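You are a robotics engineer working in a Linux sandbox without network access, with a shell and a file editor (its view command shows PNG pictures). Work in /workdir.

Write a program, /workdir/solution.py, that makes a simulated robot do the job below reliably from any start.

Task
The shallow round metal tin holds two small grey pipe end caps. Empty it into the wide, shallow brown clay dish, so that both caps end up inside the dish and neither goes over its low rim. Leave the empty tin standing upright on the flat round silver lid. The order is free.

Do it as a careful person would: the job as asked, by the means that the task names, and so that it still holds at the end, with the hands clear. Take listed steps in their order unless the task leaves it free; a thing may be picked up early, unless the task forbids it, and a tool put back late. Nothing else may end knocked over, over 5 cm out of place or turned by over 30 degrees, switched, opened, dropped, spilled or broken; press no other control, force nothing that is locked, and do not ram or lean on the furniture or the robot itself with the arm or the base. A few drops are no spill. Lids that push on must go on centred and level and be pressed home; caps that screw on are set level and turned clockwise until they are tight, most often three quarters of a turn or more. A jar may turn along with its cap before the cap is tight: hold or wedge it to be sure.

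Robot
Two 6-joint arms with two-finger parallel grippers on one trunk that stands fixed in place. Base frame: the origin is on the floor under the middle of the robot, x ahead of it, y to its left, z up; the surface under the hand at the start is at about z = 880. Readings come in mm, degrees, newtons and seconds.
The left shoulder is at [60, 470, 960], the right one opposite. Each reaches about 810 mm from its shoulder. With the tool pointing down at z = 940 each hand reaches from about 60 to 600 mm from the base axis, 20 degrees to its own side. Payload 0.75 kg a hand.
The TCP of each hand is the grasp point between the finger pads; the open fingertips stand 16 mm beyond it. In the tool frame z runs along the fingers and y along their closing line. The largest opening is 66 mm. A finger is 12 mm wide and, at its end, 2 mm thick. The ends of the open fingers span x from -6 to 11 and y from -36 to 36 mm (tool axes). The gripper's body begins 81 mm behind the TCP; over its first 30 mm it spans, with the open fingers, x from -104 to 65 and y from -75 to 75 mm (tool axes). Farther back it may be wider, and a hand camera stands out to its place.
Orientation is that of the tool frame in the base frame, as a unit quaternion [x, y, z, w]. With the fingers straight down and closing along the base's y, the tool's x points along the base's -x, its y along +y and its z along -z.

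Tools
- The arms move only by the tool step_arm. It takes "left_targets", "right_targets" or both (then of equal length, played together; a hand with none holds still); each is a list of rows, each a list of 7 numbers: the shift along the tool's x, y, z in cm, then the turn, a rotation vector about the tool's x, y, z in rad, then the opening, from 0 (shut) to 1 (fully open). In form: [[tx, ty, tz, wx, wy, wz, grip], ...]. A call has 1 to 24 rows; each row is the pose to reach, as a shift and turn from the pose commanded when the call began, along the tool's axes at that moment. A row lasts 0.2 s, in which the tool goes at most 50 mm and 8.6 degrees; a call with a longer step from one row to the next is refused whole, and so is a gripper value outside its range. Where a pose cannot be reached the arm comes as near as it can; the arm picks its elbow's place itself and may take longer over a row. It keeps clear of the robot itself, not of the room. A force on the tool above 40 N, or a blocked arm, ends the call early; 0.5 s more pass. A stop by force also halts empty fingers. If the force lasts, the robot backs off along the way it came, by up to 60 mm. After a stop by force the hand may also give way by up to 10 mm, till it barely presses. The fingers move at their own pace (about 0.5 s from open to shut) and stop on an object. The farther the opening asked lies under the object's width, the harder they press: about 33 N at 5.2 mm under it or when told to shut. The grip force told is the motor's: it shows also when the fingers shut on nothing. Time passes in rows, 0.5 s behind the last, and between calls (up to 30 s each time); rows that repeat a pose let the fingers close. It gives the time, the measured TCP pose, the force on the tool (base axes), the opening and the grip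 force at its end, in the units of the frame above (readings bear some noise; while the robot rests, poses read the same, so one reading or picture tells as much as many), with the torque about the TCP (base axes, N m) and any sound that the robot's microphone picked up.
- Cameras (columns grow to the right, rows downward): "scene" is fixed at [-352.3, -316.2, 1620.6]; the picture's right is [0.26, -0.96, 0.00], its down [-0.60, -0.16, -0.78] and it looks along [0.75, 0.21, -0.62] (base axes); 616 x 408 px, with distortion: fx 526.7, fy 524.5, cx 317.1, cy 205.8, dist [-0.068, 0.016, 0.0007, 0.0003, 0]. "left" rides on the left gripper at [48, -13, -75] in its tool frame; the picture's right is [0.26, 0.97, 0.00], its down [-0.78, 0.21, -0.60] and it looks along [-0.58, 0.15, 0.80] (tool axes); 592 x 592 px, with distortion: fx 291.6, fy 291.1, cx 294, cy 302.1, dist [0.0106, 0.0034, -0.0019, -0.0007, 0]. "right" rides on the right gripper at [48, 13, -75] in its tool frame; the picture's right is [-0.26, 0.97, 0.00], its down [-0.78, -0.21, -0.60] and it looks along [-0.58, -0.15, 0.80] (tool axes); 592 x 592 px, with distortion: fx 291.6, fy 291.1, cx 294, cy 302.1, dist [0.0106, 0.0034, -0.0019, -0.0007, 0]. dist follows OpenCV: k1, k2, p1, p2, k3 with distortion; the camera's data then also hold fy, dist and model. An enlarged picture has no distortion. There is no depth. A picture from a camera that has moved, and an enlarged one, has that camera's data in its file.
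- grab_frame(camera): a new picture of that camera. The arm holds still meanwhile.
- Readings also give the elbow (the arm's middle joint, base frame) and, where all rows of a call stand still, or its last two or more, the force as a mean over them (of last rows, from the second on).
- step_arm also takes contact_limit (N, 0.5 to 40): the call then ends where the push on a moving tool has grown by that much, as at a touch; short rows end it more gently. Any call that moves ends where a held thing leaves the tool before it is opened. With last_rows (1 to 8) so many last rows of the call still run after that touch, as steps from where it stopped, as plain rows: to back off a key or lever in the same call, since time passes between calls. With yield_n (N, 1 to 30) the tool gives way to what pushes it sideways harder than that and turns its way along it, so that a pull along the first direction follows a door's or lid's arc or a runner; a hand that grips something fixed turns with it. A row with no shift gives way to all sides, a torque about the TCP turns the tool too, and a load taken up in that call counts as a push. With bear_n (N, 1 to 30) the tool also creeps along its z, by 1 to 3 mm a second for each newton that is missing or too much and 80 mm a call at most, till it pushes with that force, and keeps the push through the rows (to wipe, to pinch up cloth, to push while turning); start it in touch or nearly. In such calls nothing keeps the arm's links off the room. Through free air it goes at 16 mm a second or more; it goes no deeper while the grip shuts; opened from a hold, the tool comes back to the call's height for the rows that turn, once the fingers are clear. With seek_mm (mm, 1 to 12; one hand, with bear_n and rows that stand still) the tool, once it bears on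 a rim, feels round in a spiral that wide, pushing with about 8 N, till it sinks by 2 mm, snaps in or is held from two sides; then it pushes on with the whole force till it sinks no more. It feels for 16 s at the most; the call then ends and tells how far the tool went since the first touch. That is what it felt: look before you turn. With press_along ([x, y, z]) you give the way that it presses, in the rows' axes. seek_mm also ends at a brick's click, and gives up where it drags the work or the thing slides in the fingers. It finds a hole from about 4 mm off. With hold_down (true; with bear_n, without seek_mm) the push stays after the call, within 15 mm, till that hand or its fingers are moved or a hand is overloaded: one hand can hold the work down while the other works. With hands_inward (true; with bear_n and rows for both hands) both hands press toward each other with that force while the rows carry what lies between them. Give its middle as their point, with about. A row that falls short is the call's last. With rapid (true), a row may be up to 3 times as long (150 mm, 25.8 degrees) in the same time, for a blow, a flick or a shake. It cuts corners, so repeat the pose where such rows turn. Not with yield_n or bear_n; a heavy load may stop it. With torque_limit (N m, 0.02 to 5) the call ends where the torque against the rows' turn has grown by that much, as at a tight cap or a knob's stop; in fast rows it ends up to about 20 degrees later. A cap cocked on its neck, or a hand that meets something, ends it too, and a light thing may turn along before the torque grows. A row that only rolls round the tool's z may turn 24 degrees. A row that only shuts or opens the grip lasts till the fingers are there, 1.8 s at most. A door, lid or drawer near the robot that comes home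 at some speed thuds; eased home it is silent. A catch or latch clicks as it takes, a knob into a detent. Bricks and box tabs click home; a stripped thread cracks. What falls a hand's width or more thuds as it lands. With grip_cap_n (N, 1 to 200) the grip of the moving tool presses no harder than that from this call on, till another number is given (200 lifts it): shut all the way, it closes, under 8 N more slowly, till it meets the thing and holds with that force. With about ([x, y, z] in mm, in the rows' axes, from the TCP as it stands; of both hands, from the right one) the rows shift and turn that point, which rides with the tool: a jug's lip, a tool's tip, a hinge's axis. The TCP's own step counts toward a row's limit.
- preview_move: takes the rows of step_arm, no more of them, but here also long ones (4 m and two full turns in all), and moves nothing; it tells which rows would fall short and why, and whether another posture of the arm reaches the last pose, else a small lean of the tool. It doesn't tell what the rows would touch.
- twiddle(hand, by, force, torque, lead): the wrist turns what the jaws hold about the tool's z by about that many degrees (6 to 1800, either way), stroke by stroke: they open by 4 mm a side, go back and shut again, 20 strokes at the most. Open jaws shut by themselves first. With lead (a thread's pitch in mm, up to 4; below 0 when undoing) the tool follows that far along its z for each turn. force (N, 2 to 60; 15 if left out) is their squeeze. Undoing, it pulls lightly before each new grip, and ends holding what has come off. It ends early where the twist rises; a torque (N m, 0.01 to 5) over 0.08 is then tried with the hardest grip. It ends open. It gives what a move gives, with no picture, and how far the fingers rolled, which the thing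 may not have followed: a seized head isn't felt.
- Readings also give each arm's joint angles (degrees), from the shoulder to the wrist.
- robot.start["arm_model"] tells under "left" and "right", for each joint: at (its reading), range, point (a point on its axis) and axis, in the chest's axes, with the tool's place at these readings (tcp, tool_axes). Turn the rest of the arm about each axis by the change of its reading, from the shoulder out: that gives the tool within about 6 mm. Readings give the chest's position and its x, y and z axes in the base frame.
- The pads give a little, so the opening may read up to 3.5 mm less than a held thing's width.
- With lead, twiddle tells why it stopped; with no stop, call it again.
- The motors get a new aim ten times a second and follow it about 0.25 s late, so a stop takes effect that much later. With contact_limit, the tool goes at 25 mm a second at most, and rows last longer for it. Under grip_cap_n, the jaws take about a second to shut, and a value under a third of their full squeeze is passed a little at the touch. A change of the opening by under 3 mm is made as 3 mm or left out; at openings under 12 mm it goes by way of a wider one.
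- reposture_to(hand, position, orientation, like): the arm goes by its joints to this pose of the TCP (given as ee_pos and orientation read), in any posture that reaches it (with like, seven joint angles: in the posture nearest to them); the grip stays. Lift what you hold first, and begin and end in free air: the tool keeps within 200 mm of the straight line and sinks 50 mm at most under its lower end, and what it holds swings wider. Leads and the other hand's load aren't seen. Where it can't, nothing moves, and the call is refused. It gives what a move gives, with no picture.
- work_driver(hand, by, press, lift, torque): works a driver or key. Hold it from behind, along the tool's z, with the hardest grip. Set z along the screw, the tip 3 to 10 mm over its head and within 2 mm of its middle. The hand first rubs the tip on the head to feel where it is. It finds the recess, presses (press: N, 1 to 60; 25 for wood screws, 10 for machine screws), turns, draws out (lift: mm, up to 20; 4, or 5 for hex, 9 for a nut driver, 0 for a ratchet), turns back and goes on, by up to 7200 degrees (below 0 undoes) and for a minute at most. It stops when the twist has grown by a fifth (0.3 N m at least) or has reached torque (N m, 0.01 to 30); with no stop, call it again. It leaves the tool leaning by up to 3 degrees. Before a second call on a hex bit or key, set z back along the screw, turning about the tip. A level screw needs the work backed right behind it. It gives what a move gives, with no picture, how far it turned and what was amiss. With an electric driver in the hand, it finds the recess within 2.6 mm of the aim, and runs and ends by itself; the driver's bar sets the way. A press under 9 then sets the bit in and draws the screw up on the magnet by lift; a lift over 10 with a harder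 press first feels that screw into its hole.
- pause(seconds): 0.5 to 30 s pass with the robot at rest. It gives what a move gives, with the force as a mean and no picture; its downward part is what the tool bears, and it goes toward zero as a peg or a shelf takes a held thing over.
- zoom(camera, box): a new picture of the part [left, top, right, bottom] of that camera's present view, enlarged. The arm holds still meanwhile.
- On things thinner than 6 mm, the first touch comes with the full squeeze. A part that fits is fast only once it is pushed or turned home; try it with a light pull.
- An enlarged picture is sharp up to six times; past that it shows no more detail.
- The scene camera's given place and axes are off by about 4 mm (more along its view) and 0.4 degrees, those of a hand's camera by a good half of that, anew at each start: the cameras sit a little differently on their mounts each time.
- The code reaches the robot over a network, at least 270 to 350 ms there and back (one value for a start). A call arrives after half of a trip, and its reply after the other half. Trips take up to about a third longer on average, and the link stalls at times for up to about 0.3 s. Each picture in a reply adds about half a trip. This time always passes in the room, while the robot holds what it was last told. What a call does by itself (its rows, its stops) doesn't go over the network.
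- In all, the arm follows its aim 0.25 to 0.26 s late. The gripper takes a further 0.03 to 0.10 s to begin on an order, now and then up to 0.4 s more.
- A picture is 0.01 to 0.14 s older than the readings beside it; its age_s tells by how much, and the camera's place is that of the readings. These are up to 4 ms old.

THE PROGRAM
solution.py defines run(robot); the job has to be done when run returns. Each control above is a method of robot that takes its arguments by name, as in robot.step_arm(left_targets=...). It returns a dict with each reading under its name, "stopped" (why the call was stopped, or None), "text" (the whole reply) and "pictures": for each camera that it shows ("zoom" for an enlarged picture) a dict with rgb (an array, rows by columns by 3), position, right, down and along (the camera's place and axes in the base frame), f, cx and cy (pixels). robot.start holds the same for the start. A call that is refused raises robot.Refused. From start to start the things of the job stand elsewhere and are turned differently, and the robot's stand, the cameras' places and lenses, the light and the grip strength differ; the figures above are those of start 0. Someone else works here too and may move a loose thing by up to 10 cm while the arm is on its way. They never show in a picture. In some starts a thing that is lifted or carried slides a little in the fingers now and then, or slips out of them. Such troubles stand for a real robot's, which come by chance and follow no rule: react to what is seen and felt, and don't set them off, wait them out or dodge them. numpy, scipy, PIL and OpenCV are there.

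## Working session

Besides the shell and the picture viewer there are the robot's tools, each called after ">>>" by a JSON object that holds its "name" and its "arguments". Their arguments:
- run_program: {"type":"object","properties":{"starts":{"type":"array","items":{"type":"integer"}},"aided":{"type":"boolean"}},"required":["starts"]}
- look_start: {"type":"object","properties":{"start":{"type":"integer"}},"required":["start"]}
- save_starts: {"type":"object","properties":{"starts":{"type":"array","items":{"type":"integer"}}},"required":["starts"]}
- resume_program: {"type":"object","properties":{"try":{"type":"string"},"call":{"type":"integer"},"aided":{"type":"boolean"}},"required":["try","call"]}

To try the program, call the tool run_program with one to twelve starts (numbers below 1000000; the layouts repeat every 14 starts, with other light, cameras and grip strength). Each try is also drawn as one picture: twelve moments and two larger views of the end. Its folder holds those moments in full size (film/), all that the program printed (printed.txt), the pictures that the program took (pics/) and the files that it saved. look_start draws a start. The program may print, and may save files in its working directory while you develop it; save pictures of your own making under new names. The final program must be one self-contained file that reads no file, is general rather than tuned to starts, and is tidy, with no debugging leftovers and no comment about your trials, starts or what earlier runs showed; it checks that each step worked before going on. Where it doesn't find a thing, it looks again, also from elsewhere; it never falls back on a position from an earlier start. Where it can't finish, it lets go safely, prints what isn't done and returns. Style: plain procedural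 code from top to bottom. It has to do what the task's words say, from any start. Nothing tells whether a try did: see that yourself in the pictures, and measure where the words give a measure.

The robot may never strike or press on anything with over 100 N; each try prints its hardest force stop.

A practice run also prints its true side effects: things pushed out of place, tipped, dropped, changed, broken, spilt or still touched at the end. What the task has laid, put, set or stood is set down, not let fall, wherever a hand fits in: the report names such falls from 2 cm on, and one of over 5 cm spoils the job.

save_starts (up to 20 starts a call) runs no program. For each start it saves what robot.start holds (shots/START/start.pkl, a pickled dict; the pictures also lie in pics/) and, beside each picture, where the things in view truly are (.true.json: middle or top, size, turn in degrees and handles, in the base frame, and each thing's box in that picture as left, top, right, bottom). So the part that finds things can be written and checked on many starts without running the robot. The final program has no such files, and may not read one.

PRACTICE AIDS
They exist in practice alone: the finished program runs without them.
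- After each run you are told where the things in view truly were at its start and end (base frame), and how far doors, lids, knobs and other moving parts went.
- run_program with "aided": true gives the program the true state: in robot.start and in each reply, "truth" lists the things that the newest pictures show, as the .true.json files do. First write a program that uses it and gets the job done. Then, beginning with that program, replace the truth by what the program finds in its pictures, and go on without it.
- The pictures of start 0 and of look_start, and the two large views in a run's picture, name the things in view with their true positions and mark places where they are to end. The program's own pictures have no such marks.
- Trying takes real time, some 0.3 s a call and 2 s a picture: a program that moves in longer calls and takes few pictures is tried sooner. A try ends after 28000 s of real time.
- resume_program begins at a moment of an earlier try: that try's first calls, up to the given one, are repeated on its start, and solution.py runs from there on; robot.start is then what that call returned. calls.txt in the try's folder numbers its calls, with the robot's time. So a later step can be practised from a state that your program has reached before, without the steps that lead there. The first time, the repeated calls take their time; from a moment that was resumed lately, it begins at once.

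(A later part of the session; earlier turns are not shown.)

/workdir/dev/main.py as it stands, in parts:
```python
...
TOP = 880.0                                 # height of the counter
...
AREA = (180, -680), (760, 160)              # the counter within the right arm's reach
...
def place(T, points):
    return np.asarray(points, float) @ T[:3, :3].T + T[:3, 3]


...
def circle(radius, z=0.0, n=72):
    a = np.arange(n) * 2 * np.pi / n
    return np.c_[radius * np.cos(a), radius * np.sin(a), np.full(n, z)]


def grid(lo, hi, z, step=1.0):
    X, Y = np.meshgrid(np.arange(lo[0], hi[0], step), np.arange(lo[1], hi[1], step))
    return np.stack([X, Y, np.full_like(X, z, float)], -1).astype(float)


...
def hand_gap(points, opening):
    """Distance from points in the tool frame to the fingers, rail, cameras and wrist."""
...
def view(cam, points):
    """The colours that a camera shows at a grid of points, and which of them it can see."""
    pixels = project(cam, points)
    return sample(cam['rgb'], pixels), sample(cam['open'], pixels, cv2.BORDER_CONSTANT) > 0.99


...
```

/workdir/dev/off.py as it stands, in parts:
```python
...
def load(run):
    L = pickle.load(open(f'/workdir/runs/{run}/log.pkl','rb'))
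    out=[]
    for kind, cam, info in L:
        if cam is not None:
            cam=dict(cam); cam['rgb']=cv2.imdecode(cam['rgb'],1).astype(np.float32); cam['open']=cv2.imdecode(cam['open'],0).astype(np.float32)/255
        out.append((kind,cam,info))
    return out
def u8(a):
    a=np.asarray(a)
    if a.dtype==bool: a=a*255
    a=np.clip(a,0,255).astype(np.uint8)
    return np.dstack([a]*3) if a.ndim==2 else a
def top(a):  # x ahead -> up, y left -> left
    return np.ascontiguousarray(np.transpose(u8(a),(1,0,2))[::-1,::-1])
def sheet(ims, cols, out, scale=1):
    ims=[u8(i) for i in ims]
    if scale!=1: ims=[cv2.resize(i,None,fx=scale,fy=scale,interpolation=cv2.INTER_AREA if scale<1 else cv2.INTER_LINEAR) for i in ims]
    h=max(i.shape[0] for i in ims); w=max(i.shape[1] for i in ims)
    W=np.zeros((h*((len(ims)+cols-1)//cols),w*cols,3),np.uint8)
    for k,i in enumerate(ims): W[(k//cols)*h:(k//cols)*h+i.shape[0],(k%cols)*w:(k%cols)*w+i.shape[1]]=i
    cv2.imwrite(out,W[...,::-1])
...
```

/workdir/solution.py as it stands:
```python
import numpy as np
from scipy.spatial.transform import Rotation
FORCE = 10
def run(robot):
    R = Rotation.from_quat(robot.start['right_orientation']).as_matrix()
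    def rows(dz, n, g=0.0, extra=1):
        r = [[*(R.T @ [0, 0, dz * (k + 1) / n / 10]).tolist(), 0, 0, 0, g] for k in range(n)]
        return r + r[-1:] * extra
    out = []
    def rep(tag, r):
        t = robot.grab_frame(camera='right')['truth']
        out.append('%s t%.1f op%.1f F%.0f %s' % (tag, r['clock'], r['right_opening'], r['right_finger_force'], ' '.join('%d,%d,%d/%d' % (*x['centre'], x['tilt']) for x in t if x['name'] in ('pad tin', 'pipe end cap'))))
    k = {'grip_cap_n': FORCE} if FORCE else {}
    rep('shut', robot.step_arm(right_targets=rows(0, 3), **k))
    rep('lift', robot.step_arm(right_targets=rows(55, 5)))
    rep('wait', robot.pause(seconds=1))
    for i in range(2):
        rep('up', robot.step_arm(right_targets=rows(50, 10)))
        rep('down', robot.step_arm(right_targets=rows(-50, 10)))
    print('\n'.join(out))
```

```bash
cd /workdir && cat dev/harness.py dev/tr.sh dev/off.py
```

```text
# ================= development harness (not part of the final program)
import pickle as _pk, traceback as _tb, time as _time
np.set_printoptions(precision=1, suppress=True, linewidth=250)
_LOG, _TXT, _ST = [], [], {}
def _say(*a): _TXT.append(' '.join(str(x) for x in a))
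def _slim(cam):
    if cam is None: return None
    if '_slim' not in cam or cam['_slim'][0] is not cam['open']:
        c = {k: v for k, v in cam.items() if k != '_slim'}
        c['rgb'] = cv2.imencode('.png', cam['rgb'].astype(np.uint8))[1]; c['open'] = cv2.imencode('.png', (cam['open'] * 255).astype(np.uint8))[1]
        cam['_slim'] = (cam['open'], c)
    return cam['_slim'][1]
def _tr(*names):
    return [(t['name'].split()[-1], t['centre'], t.get('tilt')) for t in _ST.get('truth') or [] if t['name'] in names]
class _Proxy:
    def __init__(s, r): s.r = r; s.start = r.start; s.Refused = r.Refused; s.n = 0
    def __getattr__(s, name):
        def call(**k):
            s.n += 1; out = getattr(s.r, name)(**k); _ST['n'] = s.n
            if 'truth' in out: _ST['truth'] = out['truth']
            if 'clock' in out: _ST['t'] = out['clock']
            extra = {k: v for k, v in out.items() if not k.startswith(('left', 'right', 'chest')) and k not in ('text', 'clock', 'truth', 'pictures', 'taken', 'stopped') and 'times; it' not in k}
            if out.get('stopped') or extra: _say('  !! call', s.n, name, out.get('stopped'), extra)
            return out
        return call
def _wrap(name, after):
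    f = globals().get(name)
    if f is None: return
    def g(*a, **k):
        out = f(*a, **k); after(out, *a, **k); return out
    globals()[name] = g
def _enter(name):
    f = globals().get(name)
    if f is None: return
    def g(*a, **k):
        _say('==', name, 'call', _ST.get('n'), 't', _ST.get('t'))
        try: return f(*a, **k)
        except Setback as e: _say('  SETBACK in', name, e); raise
    globals()[name] = g
def _a_follow(out, S, poses, *a, **k):
    r = S['reply']; _say('  move c%d t%.0f' % (_ST['n'], r['clock']), here(S)[:3, 3], 'err', gap(here(S), poses[-1]), 'op', r['right_opening'], 'Fz', r['right_ft_force'][2], 'q', S['aim'].round(0))
def _a_look(out, S, *a, **k):
    _ST['S'] = S; _LOG.append(('look', _slim(out), {'truth': _ST.get('truth'), 'held': S['held'], 'at': dict(S['at']), 'n': _ST.get('n')}))
    _say('  look #%d' % (len(_LOG) - 1), out['located'], _tr('pad tin', 'pipe end cap'))
def _a_scene(out, S, *a, **k):
    _ST['S'] = S; _LOG.append(('scene', _slim(out), {'truth': _ST.get('truth'), 'held': S['held'], 'at': dict(S['at']), 'n': _ST.get('n')}))
def _a_peak(out, G, s): _ST['peak'] = (out[0], out[1], np.where(norm(G - out[0], axis=-1) > 25, s, 0).max())
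def _a_find(out, S, cams, name, *a, **k):
    _say('   find', name, len(cams), _ST['peak'][0], '%.2f next %.2f' % _ST['peak'][1:], 'NONE' if out is None else 'moved %.0f' % out, _tr({'tin': 'pad tin', 'lid': 'tin lid', 'dish': 'clay dish'}[name]))
def _a_rim(out, cams, *a, **k):
    _say('   rim', np.round(out[1], 2).tolist(), 'mid', place(out[0], [0, 0, -15]), 'tilt %.1f' % tilt_of(out[0]), _tr('pad tin'))
def _a_grip(out, S, *a, **k): _say('   held', out, gap(grip_pose(LEANS[0]) @ S['held'], np.eye(4)))
def _a_stance(out, S, *a, **k):
    _say('   stance %.0f' % heading_of(S, out[0]), 'lean %.0f' % (180 - tilt_of(out[0]))); _LOG.append(('stance', None, {'clutter': clutter(S), 'bare': np.packbits(S['bare']), 'T': out[0], 'at': dict(S['at'])}))
_wrap('follow', _a_follow); _wrap('look', _a_look); _wrap('scene_view', _a_scene); _wrap('peak', _a_peak); _wrap('find', _a_find); _wrap('fit_tin', _a_rim)
_wrap('measure_grip', _a_grip); _wrap('stance', _a_stance)
for _n in ('caps_in_dish', 'find_fallen_tin', 'take_stock', 'stray_cap'): _wrap(_n, lambda out, *a, _n=_n, **k: _say('  ', _n, out))
for _n in ('survey', 'grip_tin', 'pour', 'stand_on_lid', 'set_down', 'take_stock', 'seek', 'recover', 'fetch_cap'): _enter(_n)
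_run = run
def run(robot):
    _ST['truth'] = robot.start.get('truth'); t0 = _time.process_time()
    try: _run(_Proxy(robot))
    except Exception: _say(_tb.format_exc()); print('CRASH', _tb.format_exc()[-70:])
    finally:
        _say('cpu %.0f' % (_time.process_time() - t0), 'errors', _ST['S']['errors'], 'lag', _ST['S']['lag'].tolist().__repr__()[:0])
        open('trace.txt', 'w').write('\n'.join(_TXT) + '\n'); _pk.dump(_LOG, open('log.pkl', 'wb'))
#!/bin/bash
# compact trace
grep -v "^  File\|^    [a-z~ ^]" /workdir/runs/$1/trace.txt | sed "s/\.0\b//g; s/  */ /g; s/\[ /[/g" | cut -c1-${2:-170}
import pickle, sys, os, glob, json
import numpy as np, cv2
exec(open('/workdir/dev/main.py').read(), globals())
np.set_printoptions(precision=2, suppress=True, linewidth=200)
def load(run):
    L = pickle.load(open(f'/workdir/runs/{run}/log.pkl','rb'))
    out=[]
    for kind, cam, info in L:
        if cam is not None:
            cam=dict(cam); cam['rgb']=cv2.imdecode(cam['rgb'],1).astype(np.float32); cam['open']=cv2.imdecode(cam['open'],0).astype(np.float32)/255
        out.append((kind,cam,info))
    return out
def u8(a):
    a=np.asarray(a)
    if a.dtype==bool: a=a*255
    a=np.clip(a,0,255).astype(np.uint8)
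    return np.dstack([a]*3) if a.ndim==2 else a
def top(a):  # x ahead -> up, y left -> left
    return np.ascontiguousarray(np.transpose(u8(a),(1,0,2))[::-1,::-1])
def sheet(ims, cols, out, scale=1):
    ims=[u8(i) for i in ims]
    if scale!=1: ims=[cv2.resize(i,None,fx=scale,fy=scale,interpolation=cv2.INTER_AREA if scale<1 else cv2.INTER_LINEAR) for i in ims]
    h=max(i.shape[0] for i in ims); w=max(i.shape[1] for i in ims)
    W=np.zeros((h*((len(ims)+cols-1)//cols),w*cols,3),np.uint8)
    for k,i in enumerate(ims): W[(k//cols)*h:(k//cols)*h+i.shape[0],(k%cols)*w:(k%cols)*w+i.shape[1]]=i
    cv2.imwrite(out,W[...,::-1])
def tru(info,name):
    return [np.array(t['centre']) for t in info['truth'] or [] if t['name']==name]
```

```bash
cd /workdir && cat dev/main.py dev/harness.py > solution.py && python -c "import ast;ast.parse(open('solution.py').read())"
```

```text
(no output)
```

>>> {"name": "run_program", "arguments": {"starts": [4,19], "aided": true}}

```text
start 4: the program ran to its end; ended at 383 s after 178 calls; force stops 5, the hardest at 49 N; side effects: none; picture: runs/011_start4/film.png
truly, at the start (base frame, mm): pipe end cap middle [460.0, -150.0, 893.0], turned -90.0 degrees; clay dish middle [460.0, -310.0, 898.0], turned -90.0 degrees; pipe end cap middle [460.0, -190.0, 893.0], turned -90.0 degrees; pad tin middle [460.0, -170.0, 895.0], turned -90.0 degrees; tin lid middle [447.0, -48.0, 882.0], turned -167.0 degrees; forty millimetre deck screw middle [366.0, -343.0, 883.0], turned -20.0 degrees; forty millimetre deck screw middle [318.0, -361.0, 883.0], turned -60.0 degrees; motor oil can middle [455.0, -515.0, 1047.0], turned -94.0 degrees; tap spout middle [632.0, 569.0, 976.0], turned to -40.0 degrees (shut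 -60.0, open 60.0); rusty nipple middle [559.0, -204.0, 894.0], turned -102.0 degrees; coffee maker stop button middle [671.0, -230.0, 1112.0], slid to -0.0 (shut 0.0, open 4.0); forty millimetre deck screw middle [312.0, -85.0, 883.0], turned -72.0 degrees; forty millimetre deck screw middle [355.0, -80.0, 883.0], turned -5.0 degrees; pole clamp middle [553.0, -55.0, 1059.0], turned -90.0 degrees; brew button middle [673.0, -190.0, 1112.0], slid to -0.0 (shut 0.0, open 4.0); black hose middle [638.0, -346.0, 913.0]
truly, at the end (base frame, mm): pipe end cap middle [430.0, -330.0, 893.0], turned 75.0 degrees; clay dish middle [460.0, -310.0, 898.0], turned -90.0 degrees; pipe end cap middle [422.0, -308.0, 893.0], turned 50.0 degrees; pad tin middle [447.0, -44.0, 899.0], turned -4.0 degrees; forty millimetre deck screw middle [312.0, -85.0, 883.0], turned -72.0 degrees; forty millimetre deck screw middle [355.0, -80.0, 883.0], turned -5.0 degrees; forty millimetre deck screw middle [366.0, -343.0, 883.0], turned -20.0 degrees; forty millimetre deck screw middle [318.0, -361.0, 883.0], turned -60.0 degrees; duct tape middle [345.0, 2.0, 905.0], turned -87.0 degrees; tap spout middle [632.0, 569.0, 976.0], turned to -40.0 degrees (shut -60.0, open 60.0); pole clamp middle [553.0, -55.0, 1059.0], turned -90.0 degrees; rusty nipple middle [559.0, -204.0, 894.0], turned -102.0 degrees; tap lever middle [726.0, 472.0, 998.0], turned to -0.0 degrees (shut 0.0, open 30.0); motor oil can middle [455.0, -515.0, 1047.0], turned -94.0 degrees; corroded flat bar middle [621.0, -190.0, 912.0], turned -102.0 degrees; old pipe middle [614.0, -188.0, 892.0], turned -89.0 degrees
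truly, parts that move: tap spout turns from -60 (shut) to 60 (open) degrees: -40 at the start, -40 to -40 on the way, -40 at the end; coffee maker stop button slides from 0 (shut) to 4 (open) mm: -0 at the start, -0 to -0 on the way, -0 at the end; brew button slides from 0 (shut) to 4 (open) mm: -0 at the start, -0 to -0 on the way, -0 at the end; tap lever turns from 0 (shut) to 30 (open) degrees: -0 at the start, -0 to -0 on the way, -0 at the end
Setback: the arm stopped: stopped in row 2 (right hand): the force on the tool passed its limit at 49 N (the readings are from after the stop); the commanded pose is now the measured one
Setback: the arm stopped: stopped in row 2 (right hand): the force on the tool passed its limit at 43 N (the readings are from after the stop); the commanded pose is now the measured one
Setback: the arm stopped: stopped in row 2 (right hand): the force on the tool passed its limit at 41 N (the readings are from after the stop); the commanded pose is now the measured one
Setback: the arm stopped: stopped in row 2 (right hand): the force on the tool passed its limit at 43 N (the readings are from after the stop); the commanded pose is now the measured one
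Setback: the arm stopped: stopped in row 2 (right hand): the force on the tool passed its limit at 46 N (the readings are from after the stop); the commanded pose is now the measured one
Not done: the tin does not stand on the lid.

start 19: the program ran to its end; ended at 520 s after 247 calls; force stops 0; side effects: tape roll on the floor; tape roll was pushed out of place; picture: runs/011_start19/film.png
truly, at the start (base frame, mm): pipe end cap middle [460.0, -200.0, 893.0], turned -90.0 degrees; clay dish middle [460.0, -360.0, 898.0], turned -90.0 degrees; pipe end cap middle [460.0, -240.0, 893.0], turned -90.0 degrees; pad tin middle [460.0, -220.0, 895.0], turned -90.0 degrees; tin lid middle [439.0, -61.0, 882.0], turned 180.0 degrees; motor oil can middle [455.0, -565.0, 1047.0], turned -94.0 degrees; forty millimetre deck screw middle [366.0, -393.0, 883.0], turned -20.0 degrees; forty millimetre deck screw middle [318.0, -411.0, 883.0], turned -60.0 degrees; tap spout middle [632.0, 519.0, 976.0], turned to -40.0 degrees (shut -60.0, open 60.0); rusty nipple middle [559.0, -254.0, 894.0], turned -102.0 degrees; coffee maker stop button middle [671.0, -280.0, 1112.0], slid to -0.0 (shut 0.0, open 4.0); black hose middle [638.0, -396.0, 913.0]; sprinkler base middle [640.0, -443.0, 931.0], turned -90.0 degrees; tap lever middle [726.0, 422.0, 998.0], turned to -0.0 degrees (shut 0.0, open 30.0); brew button middle [673.0, -240.0, 1112.0], slid to -0.0 (shut 0.0, open 4.0); forty millimetre deck screw middle [312.0, -135.0, 883.0], turned -72.0 degrees
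truly, at the end (base frame, mm): pipe end cap middle [432.0, -388.0, 893.0], turned -17.0 degrees; clay dish middle [460.0, -360.0, 898.0], turned -90.0 degrees; pipe end cap middle [420.0, -367.0, 893.0], turned 75.0 degrees; pad tin middle [340.0, -94.0, 899.0], turned 101.0 degrees; tin lid middle [441.0, -58.0, 882.0], turned 179.0 degrees; forty millimetre deck screw middle [311.0, -131.0, 883.0], turned -63.0 degrees; forty millimetre deck screw middle [366.0, -393.0, 883.0], turned -20.0 degrees; forty millimetre deck screw middle [318.0, -411.0, 883.0], turned -60.0 degrees; tap spout middle [632.0, 519.0, 976.0], turned to -40.0 degrees (shut -60.0, open 60.0); pole clamp middle [553.0, -105.0, 1059.0], turned -90.0 degrees; rusty nipple middle [559.0, -254.0, 894.0], turned -102.0 degrees; tap lever middle [726.0, 422.0, 998.0], turned to -0.0 degrees (shut 0.0, open 30.0); motor oil can middle [455.0, -565.0, 1047.0], turned -94.0 degrees; corroded flat bar middle [621.0, -240.0, 912.0], turned -102.0 degrees; old pipe middle [614.0, -238.0, 892.0], turned -89.0 degrees; coffee maker stop button middle [671.0, -280.0, 1112.0], slid to -0.0 (shut 0.0, open 4.0)
truly, parts that move: tap spout turns from -60 (shut) to 60 (open) degrees: -40 at the start, -40 to -40 on the way, -40 at the end; coffee maker stop button slides from 0 (shut) to 4 (open) mm: -0 at the start, -0 to -0 on the way, -0 at the end; tap lever turns from 0 (shut) to 30 (open) degrees: -0 at the start, -0 to -0 on the way, -0 at the end; brew button slides from 0 (shut) to 4 (open) mm: -0 at the start, -0 to -0 on the way, -0 at the end
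Setback: the lid is not where it was
Setback: the lid is not where it was
Setback: the lid is not where it was
Setback: the lid is not where it was
Setback: the lid is not where it was
Not done: the tin does not stand on the lid.
```

```bash
cd /workdir && dev/tr.sh 011_start4 150 | head -130
```

```text
== survey call None t None
 look #1 True [('cap', [460, -150, 893], 0), ('cap', [460, -190, 893], 0), ('tin', [460, -170, 895], 0)]
 find dish 2 [456.8 -306.6 917. ] 0.79 next 0.26 moved 48 [('dish', [460, -310, 898], 0)]
 find tin 2 [456.4 -167.2 910. ] 0.87 next 0.43 moved 94 [('tin', [460, -170, 895], 0)]
 find lid 2 [444.4 -44.9 884. ] 1.05 next 0.27 moved 217 [('lid', [447, -48, 882], 0)]
 move c7 t13 [300.4 -197. 1110.6] err [0.4 0.2 1.8 0.3 -0.3 0.2] op 66 Fz -10.2 q [47. 1. 79. -1. 101. 47.]
 look #2 True [('cap', [460, -150, 893], 0), ('cap', [460, -190, 893], 0), ('tin', [460, -170, 895], 0)]
== take_stock call 8 t 12.8
== seek call 8 t 12.8
 stance -24 lean 37
 move c9 t20 [408.6 -166.5 1032. ] err [-0.1 -0.5 -2.8 -0.3 0.1 -0.5] op 66 Fz 2.5 q [52. 14. 84. -33. 80. -95.]
 look #4 True [('cap', [460, -150, 893], 0), ('cap', [460, -190, 893], 0), ('tin', [460, -170, 895], 0)]
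 find tin 1 [457.4 -167.1 910. ] 0.99 next 0.32 moved 1 [('tin', [460, -170, 895], 0)]
 find lid 1 [446.3 -45. 884. ] 0.69 next 0.12 moved 2 [('lid', [447, -48, 882], 0)]
 find dish 1 [457.8 -307.8 917. ] 0.92 next 0.20 moved 2 [('dish', [460, -310, 898], 0)]
 take_stock (2, False)
== grip_tin call 10 t 20.1
 stance -39 lean 40
 move c11 t24 [426.1 -198.3 974.5] err [-0.2 1.4 -1.2 0.1 0.1 0.2] op 49.9 Fz 4 q [49. 21. 87. -38. 80. -78.]
 look #6 True [('cap', [460, -150, 893], 0), ('cap', [460, -190, 893], 0), ('tin', [460, -170, 895], 0)]
 find tin 1 [457.4 -166.1 910. ] 0.92 next 0.26 moved 1 [('tin', [460, -170, 895], 0)]
 move c13 t27 [425.5 -198.2 931.1] err [-0.8 0.6 1.4 0.2 0.1 0.1] op 17.9 Fz 5.4 q [49. 24. 92. -39. 75. -73.]
 look #7 True [('cap', [460, -150, 893], 0), ('cap', [460, -190, 893], 0), ('tin', [460, -170, 895], 0)]
 find tin 1 [456.4 -166.1 910. ] 1.05 next 0.26 moved 1 [('tin', [460, -170, 895], 0)]
 move c15 t30 [426.3 -198.6 906.1] err [1.1 0.2 0.4 -0. -0.3 -0.3] op 17.9 Fz 5.6 q [49. 26. 93. -40. 72. -70.]
 move c17 t34 [425.9 -200. 944.5] err [0.6 -1.3 -1.2 -0.7 -0.1 -0.2] op 4.9 Fz -8.7 q [49. 23. 90. -39. 77. -75.]
== pour call 17 t 34.2
 look #8 False [('cap', [457, -150, 933], 2), ('cap', [459, -192, 933], 2), ('tin', [457, -172, 935], 2)]
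 rim [0.42, 0.5] mid [454.5 -167.8 936.3] tilt 3.3 [('tin', [457, -171, 936], 2)]
 held True [-1.6 -1.1 2.8 -2.3 2. 0. ]
 find dish 2 [456.5 -306.4 917. ] 0.86 next 0.25 moved 2 [('dish', [460, -310, 898], 0)]
 move c20 t38 [425.6 -198.4 952.4] err [0.4 0.3 0. -0. 0.1 0.1] op 4.9 Fz -9.9 q [49. 22. 90. -38. 77. -75.]
 move c21 t43 [474.9 -247.4 970.3] err [-0.5 0.1 -1.2 -0.1 0. -0.1] op 4.9 Fz 2.1 q [26. 32. 61. 2. 98. 1.]
 look #10 False [('cap', [477, -304, 945], 32), ('cap', [473, -282, 947], 32), ('tin', [500, -290, 963], 32)]
 rim [0.41, 0.35] mid [496.7 -286.5 962.9] tilt 35.9 [('tin', [500, -290, 964], 32)]
 held True [0.3 -0.6 1.7 -0.9 3. 0. ]
 find dish 2 [456.2 -305. 917. ] 0.70 next 0.20 moved 1 [('dish', [460, -310, 898], 0)]
 move c24 t49 [445.3 -261.2 968.1] err [-0.4 -0.6 5.5 0.3 -0.4 -0.7] op 4.9 Fz -1.4 q [26. -0. 121. 2. 22. 2.]
 move c25 t53 [419.8 -275.6 961.6] err [0.6 -1.4 1.4 -0. -0.3 0.3] op 4.9 Fz 7.3 q [25. 2. 147. 2. -41. 2.]
 move c27 t59 [472.7 -246.8 958.9] err [-0.9 -0.4 -2.7 -1.2 -0.6 -0.2] op 4.7 Fz -5.4 q [26. 28. 69. 2. 90. 1.]
 move c28 t60 [474.8 -245.8 976. ] err [1.2 0.6 0.5 -0.1 0.1 -0.1] op 4.7 Fz -8.4 q [26. 28. 66. 2. 93. 1.]
 look #12 True [('cap', [430, -330, 893], 180), ('cap', [422, -308, 893], 180), ('tin', [500, -288, 969], 35)]
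 rim [0.42, 0.3] mid [494.4 -286.4 971.1] tilt 43 [('tin', [500, -288, 970], 35)]
 held True [3. 0.7 0.4 -0. 5.2 0. ]
== stand_on_lid call 30 t 60.2
 stance 16 lean 45
 move c32 t70 [355.4 -117.4 969.8] err [-1.5 0.4 1.1 -0.4 -0.6 0.3] op 4.7 Fz -1.7 q [58. 6. 112. -46. 41. -102.]
 look #15 True [('cap', [430, -330, 893], 180), ('cap', [422, -308, 893], 180), ('tin', [351, -79, 963], 7)]
 rim [0.4, 0.65] mid [349.4 -76.2 961.9] tilt 7 [('tin', [351, -80, 963], 7)]
 held True [-1.4 -2.3 -0.1 2.3 -1.5 0. ]
 find lid 2 [445.6 -44.6 884. ] 0.96 next 0.11 moved 1 [('lid', [447, -48, 882], 0)]
== set_down call 34 t 70.3
 move c35 t76 [455.1 -89.7 967.1] err [-0.2 -3.4 -4.4 -1. 0.1 0. ] op 4.7 Fz -1.8 q [49. 22. 85. -28. 49. -129.]
 move c36 t77 [456.8 -86.9 932. ] err [1.5 -0.6 -1.5 0.5 0.3 0.1] op 4.7 Fz 5.1 q [49. 25. 89. -32. 44. -124.]
 look #17 True [('cap', [430, -330, 893], 180), ('cap', [422, -308, 893], 180), ('tin', [448, -48, 920], 1)]
 rim [0.39, 0.58] mid [446.1 -45.3 919. ] tilt 0.1 [('tin', [448, -49, 920], 1)]
 held True [-1.9 -1.8 -0.1 1.8 -1.9 0. ]
 move c39 t82 [457. -87.5 918.9] err [1. -0.9 -0.2 -0.2 0.1 -0.5] op 4.7 Fz 5.7 q [49. 26. 90. -33. 42. -122.]
 move c40 t83 [456.6 -86.7 916. ] err [0.7 -0.1 -0.1 0.2 -0.2 -0.1] op 4.7 Fz 5.5 q [49. 26. 90. -33. 42. -122.]
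 move c41 t85 [456.4 -86.4 913.3] err [0.5 0.2 0.2 0.2 -0.1 -0.1] op 4.7 Fz 6.5 q [49. 26. 90. -33. 41. -121.]
 move c42 t86 [456.5 -86.5 910.3] err [0.6 0.1 0.1 0.2 -0.1 -0. ] op 4.7 Fz 5.9 q [49. 27. 90. -34. 41. -121.]
 move c43 t87 [456.5 -86.4 909.6] err [0.5 0.2 2.5 0.4 -0.4 0.2] op 4.7 Fz 9.4 q [49. 27. 91. -34. 40. -121.]
 move c44 t88 [457.1 -85.6 909.8] err [1.2 1. 5.6 0.6 -0.6 0.4] op 4.7 Fz 10.7 q [49. 27. 91. -35. 40. -120.]
 move c46 t93 [456.1 -85.5 982.9] err [-0.3 1. -2.3 -0.2 -0.1 0.4] op 33.8 Fz -8.1 q [49. 21. 84. -26. 50. -131.]
== recover call 46 t 92.7
 move c48 t96 [456.9 -84.6 989.7] err [0.9 0.6 -0.3 -0.1 -0.1 -0.1] op 33.8 Fz -7.5 q [49. 21. 83. -26. 51. -132.]
== take_stock call 48 t 95.6
== seek call 48 t 95.6
 stance 16 lean 37
 move c49 t98 [407.7 -74.5 1036.3] err [-0.8 -0. 1.5 0.5 0.2 -0.1] op 65.8 Fz -7.9 q [54. 16. 82. -24. 59. -130.]
 look #20 True [('cap', [430, -330, 893], 180), ('cap', [422, -308, 893], 180), ('tin', [448, -47, 899], 0)]
 rim [0.83, 0.8] mid [446.3 -44.1 897.2] tilt 1.3 [('tin', [448, -47, 899], 0)]
 find_fallen_tin True
 find lid 1 [440.5 -47.9 884. ] 0.62 next 0.23 moved 6 [('lid', [447, -48, 882], 0)]
== seek call 51 t 97.5
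 stance -39 lean 37
 move c52 t112 [410. -291.5 1036.1] err [-0.4 -0. 1.3 0.4 -0.2 0.2] op 65.8 Fz 0.7 q [41. 3. 99. -34. 79. -89.]
 look #23 True [('cap', [430, -330, 893], 180), ('cap', [422, -308, 893], 180), ('tin', [448, -47, 899], 0)]
 find dish 1 [456.8 -306.5 917. ] 0.95 next 0.24 moved 2 [('dish', [460, -310, 898], 0)]
 caps_in_dish 2
 take_stock (0, False)
== grip_tin call 53 t 112.2
 stance -14 lean 40
 move c54 t117 [433.8 -87.1 977.7] err [1.4 -0.1 -0.1 -0. -0.2 0.1] op 49.7 Fz -2 q [56. 28. 76. -37. 72. -96.]
 look #25 True [('cap', [430, -330, 893], 180), ('cap', [422, -308, 893], 180), ('tin', [448, -47, 899], 0)]
 find tin 1 [446.7 -44. 912.2] 1.09 next 0.30 moved 0 [('tin', [448, -47, 899], 0)]
 move c56 t120 [433.2 -86. 931.9] err [0.7 0.8 0. 0.1 0.1 0. ] op 29.4 Fz 3.7 q [56. 31. 80. -40. 66. -90.]
 look #26 True [('cap', [430, -330, 893], 180), ('cap', [422, -308, 893], 180), ('tin', [448, -47, 899], 0)]
 find tin 1 [447.5 -43.3 912.2] 1.05 next 0.29 moved 1 [('tin', [448, -47, 899], 0)]
 move c58 t123 [434.4 -82.6 926.7] err [1. 3.6 18.9 1. -0.9 0.9] op 17.4 Fz 22.8 q [56. 33. 81. -41. 64. -88.]
 move c59 t125 [434.6 -82.6 927.1] err [1.2 3.6 19.3 1.3 -1.2 0.9] op 17.4 Fz 30.5 q [56. 33. 81. -41. 64. -88.]
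 move c60 t126 [434.7 -82.9 927.2] err [1.3 3.2 19.4 1.2 -1.2 0.7] op 17.4 Fz 37.6 q [56. 33. 81. -41. 64. -88.]
 !! call 61 step_arm stopped in row 2 (right hand): the force on the tool passed its limit at 49 N (the readings are from after the stop); the command
 SETBACK in grip_tin the arm stopped: stopped in row 2 (right hand): the force on the tool passed its limit at 49 N (the readings are from after the s
== recover call 61 t 127
 !! call 62 step_arm None {'stops so far': '1, the hardest at 49 N'}
 !! call 63 step_arm None {'stops so far': '1, the hardest at 49 N'}
 move c63 t131 [434.5 -84.3 988.5] err [0.2 -0.8 -1.5 -0. 0.1 0.3] op 34.3 Fz -8.8 q [56. 27. 75. -38. 71. -96.]
== take_stock call 63 t 131
== seek call 63 t 131
 stance -4 lean 37
 !! call 64 step_arm None {'stops so far': '1, the hardest at 49 N'}
 move c64 t133 [401.9 -59.1 1033.5] err [-0.4 -0.5 -1.2 -0.2 0.1 -0. ] op 66 Fz -8.6 q [59. 24. 69. -31. 76. -109.]
 look #28 True [('cap', [430, -330, 893], 180), ('cap', [422, -308, 893], 180), ('tin', [448, -47, 899], 0)]
 rim [0.85, 0.8] mid [446.4 -44.2 896.8] tilt 0.6 [('tin', [448, -47, 899], 0)]
 find_fallen_tin True
 find lid 1 [441. -49.4 884. ] 0.69 next 0.21 moved 2 [('lid', [447, -48, 882], 0)]
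== seek call 66 t 132.9
 stance -39 lean 37
 !! call 67 step_arm None {'stops so far': '1, the hardest at 49 N'}
 move c67 t149 [407.7 -296.9 1029.7] err [-3.3 -4.1 -5. 0.3 -0.1 -1.8] op 66 Fz 0 q [41. 3. 99. -34. 79. -89.]
 look #31 True [('cap', [430, -330, 893], 180), ('cap', [422, -308, 893], 180), ('tin', [448, -47, 899], 0)]
 find dish 1 [457. -306. 917.] 0.96 next 0.25 moved 1 [('dish', [460, -310, 898], 0)]
 caps_in_dish 2
 take_stock (0, False)
== grip_tin call 68 t 148.6
 stance -14 lean 40
 !! call 69 step_arm None {'stops so far': '1, the hardest at 49 N'}
 move c69 t153 [436.8 -84.2 964.6] err [4.4 2.8 -12.9 -0.8 0.5 0.3] op 51 Fz -1.8 q [56. 28. 76. -37. 72. -96.]
 !! call 70 step_arm None {'stops so far': '1, the hardest at 49 N'}
 move c70 t154 [431.8 -88.2 971. ] err [-0.6 -1.1 -6.5 -0.1 0.2 -1. ] op 51 Fz -0.2 q [56. 28. 76. -37. 72. -96.]
 !! call 71 step_arm None {'stops so far': '1, the hardest at 49 N'}
 move c71 t156 [431. -87. 976.1] err [-1.4 0.1 -1.4 -0.3 0.2 -0. ] op 51 Fz -5.6 q [56. 28. 76. -37. 72. -96.]
 look #33 True [('cap', [430, -330, 893], 180), ('cap', [422, -308, 893], 180), ('tin', [448, -47, 899], 0)]
 find tin 1 [446.6 -43.8 911.8] 1.08 next 0.31 moved 0 [('tin', [448, -47, 899], 0)]
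 !! call 73 step_arm None {'stops so far': '1, the hardest at 49 N'}
 move c73 t159 [431.8 -86.1 923.7] err [-0.6 0.5 -7.8 -0.3 0.5 -0.1] op 29.9 Fz 10.4 q [56. 31. 80. -40. 66. -90.]
 !! call 74 step_arm None {'stops so far': '1, the hardest at 49 N'}
 move c74 t160 [431.9 -87.7 931.7] err [-0.5 -1.1 0.2 -0.3 0.1 0. ] op 17.9 Fz -5.5 q [56. 31. 80. -40. 66. -90.]
 look #34 True [('cap', [430, -330, 893], 180), ('cap', [422, -308, 893], 180), ('tin', [448, -47, 899], 0)]
```

```bash
cd /workdir && cat > dev/v1.py <<'E'
import sys
exec(open('/workdir/dev/off.py').read())
L=load(sys.argv[1]); ids=[int(a) for a in sys.argv[3:]]
sheet([L[i][1]['rgb'] for i in ids], min(len(ids),3), '/tmp/v.png', float(sys.argv[2]))
E
python dev/v1.py 011_start4 0.75 7 26 20 && ls runs/011_start4/pics | head -80 | tr '\n' ' '; sed -n 55,64p runs/011_start4/calls.txt | cut -c1-200
```

```text
000_left.json 000_left.png 000_right.json 000_right.png 000_scene.json 000_scene.png 001_zoom.json 001_zoom.png 002_zoom.json 002_zoom.png 003_zoom.json 003_zoom.png 004_zoom.json 004_zoom.png 005_zoom.json 005_zoom.png 006_zoom.json 006_zoom.png 009_right.json 009_right.png 012_right.json 012_right.png 014_right.json 014_right.png 017_right.json 017_right.png 022_right.json 022_right.png 023_zoom.json 023_zoom.png 027_right.json 027_right.png 028_zoom.json 028_zoom.png 037_right.json 037_right.png 038_zoom.json 038_zoom.png 042_right.json 042_right.png 043_zoom.json 043_zoom.png 047_right.json 047_right.png 048_zoom.json 048_zoom.png 063_right.json 063_right.png 064_zoom.json 064_zoom.png 067_right.json 067_right.png 069_right.json 069_right.png 072_right.json 072_right.png 081_right.json 081_right.png 082_zoom.json 082_zoom.png 086_right.json 086_right.png 090_right.json 090_right.png 094_right.json 094_right.png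 102_right.json 102_right.png 103_zoom.json 103_zoom.png 106_right.json 106_right.png 110_right.json 110_right.png 115_right.json 115_right.png 123_right.json 123_right.png 124_zoom.json 124_zoom.png 55 117.2 s grab_frame
56 120.1 s step_arm
57 120.4 s grab_frame
58 123.3 s step_arm
59 124.6 s step_arm
60 125.8 s step_arm
61 127.0 s step_arm
62 128.6 s step_arm
63 131.0 s step_arm
64 132.9 s step_arm
```

View /tmp/v.png

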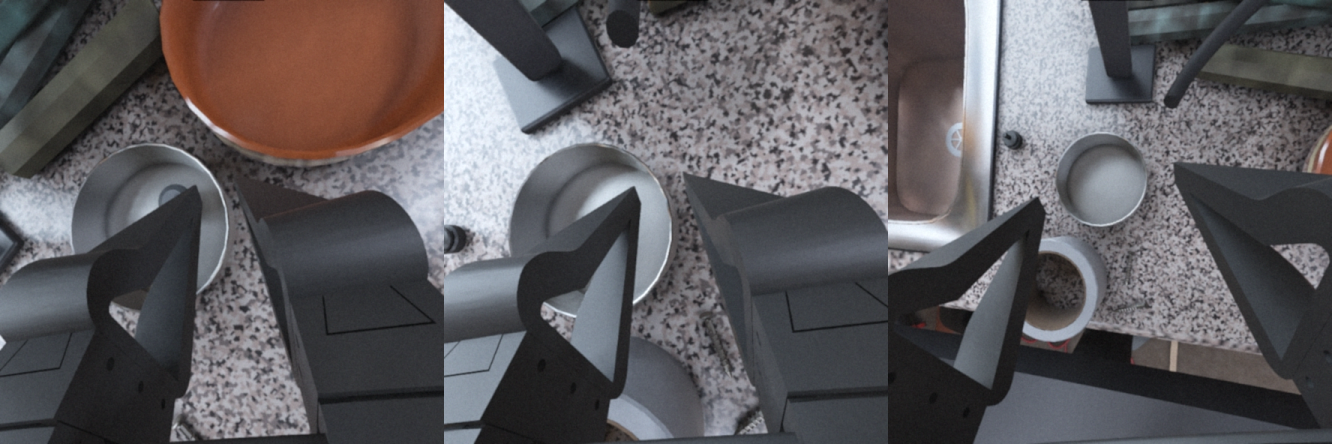

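```bash
cd /workdir && cat > dev/v2.py <<'E'
import sys
exec(open('/workdir/dev/off.py').read())
ims=[]
for run,ids in [(a.split(':')[0],a.split(':')[1].split(',')) for a in sys.argv[1:]]:
    L=load(run); G=grid(*AREA,TOP)
    st=[i for i,l in enumerate(L) if l[0]=='stance']; print(run,st)
    rgb,_=view(L[0][1],G); ims.append(top(rgb))
    for k in ids:
        info=L[st[int(k)]][2]
        bare=np.unpackbits(info['bare'])[:G.shape[0]*G.shape[1]].reshape(G.shape[:2])>0
        im=u8(rgb*0.6+bare[...,None]*np.array([0,70,0]))
        im=np.ascontiguousarray(im)
        for p in info['clutter']: cv2.circle(im,(int(p[0]-AREA[0][0]),int(p[1]-AREA[0][1])),1,(255,0,0),-1)
        for z,c in ((50,(0,0,255)),):
            m=hand_gap(place(inv(info['T']),G+(0,0,z)),18)<3
            im[m]=im[m]*0.5+np.array(c)*0.5
        ims.append(top(im))
sheet(ims,3,'/tmp/v.png',0.6)
E
python dev/v2.py 011_start4:1,5 011_start19:1,2; dev/tr.sh 011_start19 130 | grep -v "^ move\|^ look" | head -60
```

```text
011_start4 [3, 5, 14, 19, 22, 24, 27, 30, 32, 35, 38, 40, 43, 46, 48, 51, 54, 56, 59, 62, 64, 67, 72, 75]
011_start19 [3, 5, 7, 11, 13, 22, 26, 29, 32, 34, 37, 41, 44, 47, 49, 52, 57, 60, 62, 65, 69, 72, 75, 77, 80, 84, 87, 90, 92, 95, 100, 103, 105, 108, 112, 115, 118]
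== survey call None t None
 find dish 2 [459.3 -367.6 917. ] 0.83 next 0.28 moved 108 [('dish', [460, -360, 898], 0)]
 find tin 2 [459. -228.2 910. ] 0.84 next 0.45 moved 34 [('tin', [460, -220, 895], 0)]
 find lid 2 [243.9 -377. 884. ] 0.20 next 0.20 NONE [('lid', [439, -61, 882], 0)]
== take_stock call 10 t 15.1
== seek call 10 t 15.1
 stance -18 lean 37
 find tin 1 [458.4 -227.8 910. ] 1.01 next 0.28 moved 1 [('tin', [460, -220, 895], 0)]
 find lid 1 [454.1 -233.6 884. ] 0.29 next 0.19 NONE [('lid', [439, -61, 882], 0)]
== seek call 13 t 23.6
 stance -18 lean 37
 find lid 1 [454.2 -233.4 884. ] 0.29 next 0.24 NONE [('lid', [439, -61, 882], 0)]
 stance -28 lean 37
 find lid 1 [439.7 -69.4 884. ] 0.40 next 0.33 NONE [('lid', [439, -61, 882], 0)]
 find lid 2 [436.9 -68.4 884. ] 0.41 next 0.21 NONE [('lid', [439, -61, 882], 0)]
 stance 22 lean 37
 find lid 1 [438.1 -69.1 884. ] 0.95 next 0.18 moved 194 [('lid', [439, -61, 882], 0)]
 find dish 1 [459.5 -370.2 917. ] 0.89 next 0.15 moved 3 [('dish', [460, -360, 898], 0)]
 take_stock (2, False)
== grip_tin call 29 t 48.4
 stance -33 lean 40
 find tin 1 [458.9 -227.6 910. ] 0.93 next 0.37 moved 1 [('tin', [460, -220, 895], 0)]
 find tin 1 [457.8 -227.2 910. ] 1.01 next 0.30 moved 1 [('tin', [460, -220, 895], 0)]
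== pour call 38 t 67
 rim [0.44, 0.13] mid [456.3 -227.3 934. ] tilt 3 [('tin', [455, -220, 937], 1)]
 held True [0.7 0.1 -0.7 1.7 2. -0. ]
 find dish 2 [457.3 -368.9 917. ] 0.83 next 0.25 moved 3 [('dish', [460, -360, 898], 0)]
 rim [0.42, 0.71] mid [503.7 -350.2 964.9] tilt 34.9 [('tin', [504, -342, 965], 32)]
 held True [-1.5 -1. 3.2 -0.3 2.4 0. ]
 find dish 2 [457.3 -369.1 917. ] 0.58 next 0.28 moved 0 [('dish', [460, -360, 898], 0)]
 rim [0.44, 0.69] mid [497.9 -352.1 965.5] tilt 40.3 [('tin', [500, -344, 965], 37)]
 held True [-1.7 -0.7 4.5 -2. 2.8 0. ]
== stand_on_lid call 51 t 93.4
 stance 17 lean 43
 rim [0.42, 0.43] mid [341.1 -99. 955.2] tilt 3.9 [('tin', [342, -93, 956], 5)]
 held True [-1.6 -0.8 1. 0.3 -0.6 0. ]
 find lid 2 [436.9 -68.3 884. ] 0.23 next 0.21 NONE [('lid', [439, -61, 882], 0)]
 find lid 1 [536.6 -9.5 884. ] 0.16 next 0.12 NONE [('lid', [439, -61, 882], 0)]
 SETBACK in stand_on_lid the lid is not where it was
== recover call 56 t 104
 stance 17 lean 39
== set_down call 57 t 109.5
 rim [0.41, 0.48] mid [348.9 -170.8 918.5] tilt 0.7 [('tin', [350, -164, 918], 1)]
 held True [-2.5 -0.6 1.7 -0.7 -1.2 -0. ]
== take_stock call 68 t 128.2
== seek call 68 t 128.2
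 stance 7 lean 37
 rim [0.85, 0.47] mid [351.6 -167.8 899.1] tilt 8.1 [('tin', [353, -162, 900], 6)]
 find_fallen_tin True
 find lid 1 [437.8 -69.3 884. ] 0.70 next 0.55 moved 0 [('lid', [439, -61, 882], 0)]
== seek call 71 t 130.2
 stance -35 lean 37
 find dish 1 [459.3 -368.5 917. ] 0.97 next 0.19 moved 2 [('dish', [460, -360, 898], 0)]
 caps_in_dish 2
 take_stock (0, False)
== grip_tin call 73 t 145.1
 stance -14 lean 34
 find tin 1 [352.7 -169.1 914. ] 1.05 next 0.27 moved 0 [('tin', [353, -162, 900], 6)]
 find tin 1 [353.3 -169.6 913.9] 1.01 next 0.27 moved 1 [('tin', [353, -162, 900], 6)]
== stand_on_lid call 80 t 160.5
```

View /tmp/v.png

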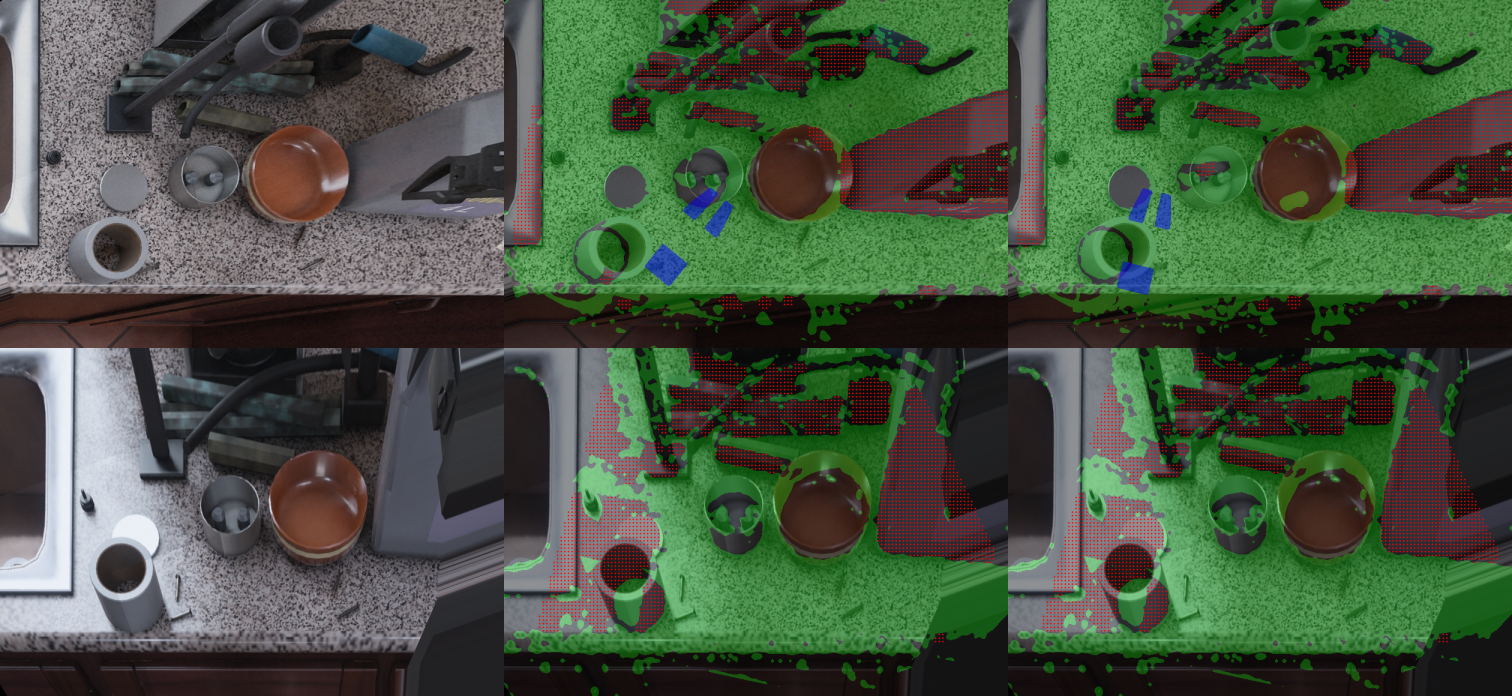

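```bash
cd /workdir && dev/tr.sh 011_start19 130 | grep -n "look #\|^==" | sed -n 1,28p | cut -c1-40 | tr '\n' ';'; python dev/v1.py 011_start19 0.7 4 8 12 23 25 30
```

```text
1:== survey call None t None;2: look #1 True [('cap', [460, -200, 893;7: look #2 True [('cap', [460, -200, 893;8:== take_stock call 10 t 15.1;9:== seek call 10 t 15.1;12: look #4 True [('cap', [460, -200, 89;15:== seek call 13 t 23.6;18: look #6 True [('cap', [460, -200, 89;22: look #8 True [('cap', [460, -200, 89;25: look #9 True [('cap', [460, -200, 89;29: look #12 True [('cap', [460, -200, 8;33:== grip_tin call 29 t 48.4;36: look #14 True [('cap', [460, -200, 8;41: look #15 True [('cap', [460, -200, 8;45:== pour call 38 t 67;46: look #16 False [('cap', [454, -200, ;52: look #18 True [('cap', [481, -353, 9;60: look #20 True [('cap', [432, -388, 8;63:== stand_on_lid call 51 t 93.4;66: look #23 True [('cap', [432, -388, 8;72:== recover call 56 t 104;75:== set_down call 57 t 109.5;78: look #27 True [('cap', [432, -388, 8;87:== take_stock call 68 t 128.2;88:== seek call 68 t 128.2;91: look #30 True [('cap', [432, -388, 8;95:== seek call 71 t 130.2;98: look #33 True [('cap', [432, -388, 8;
```

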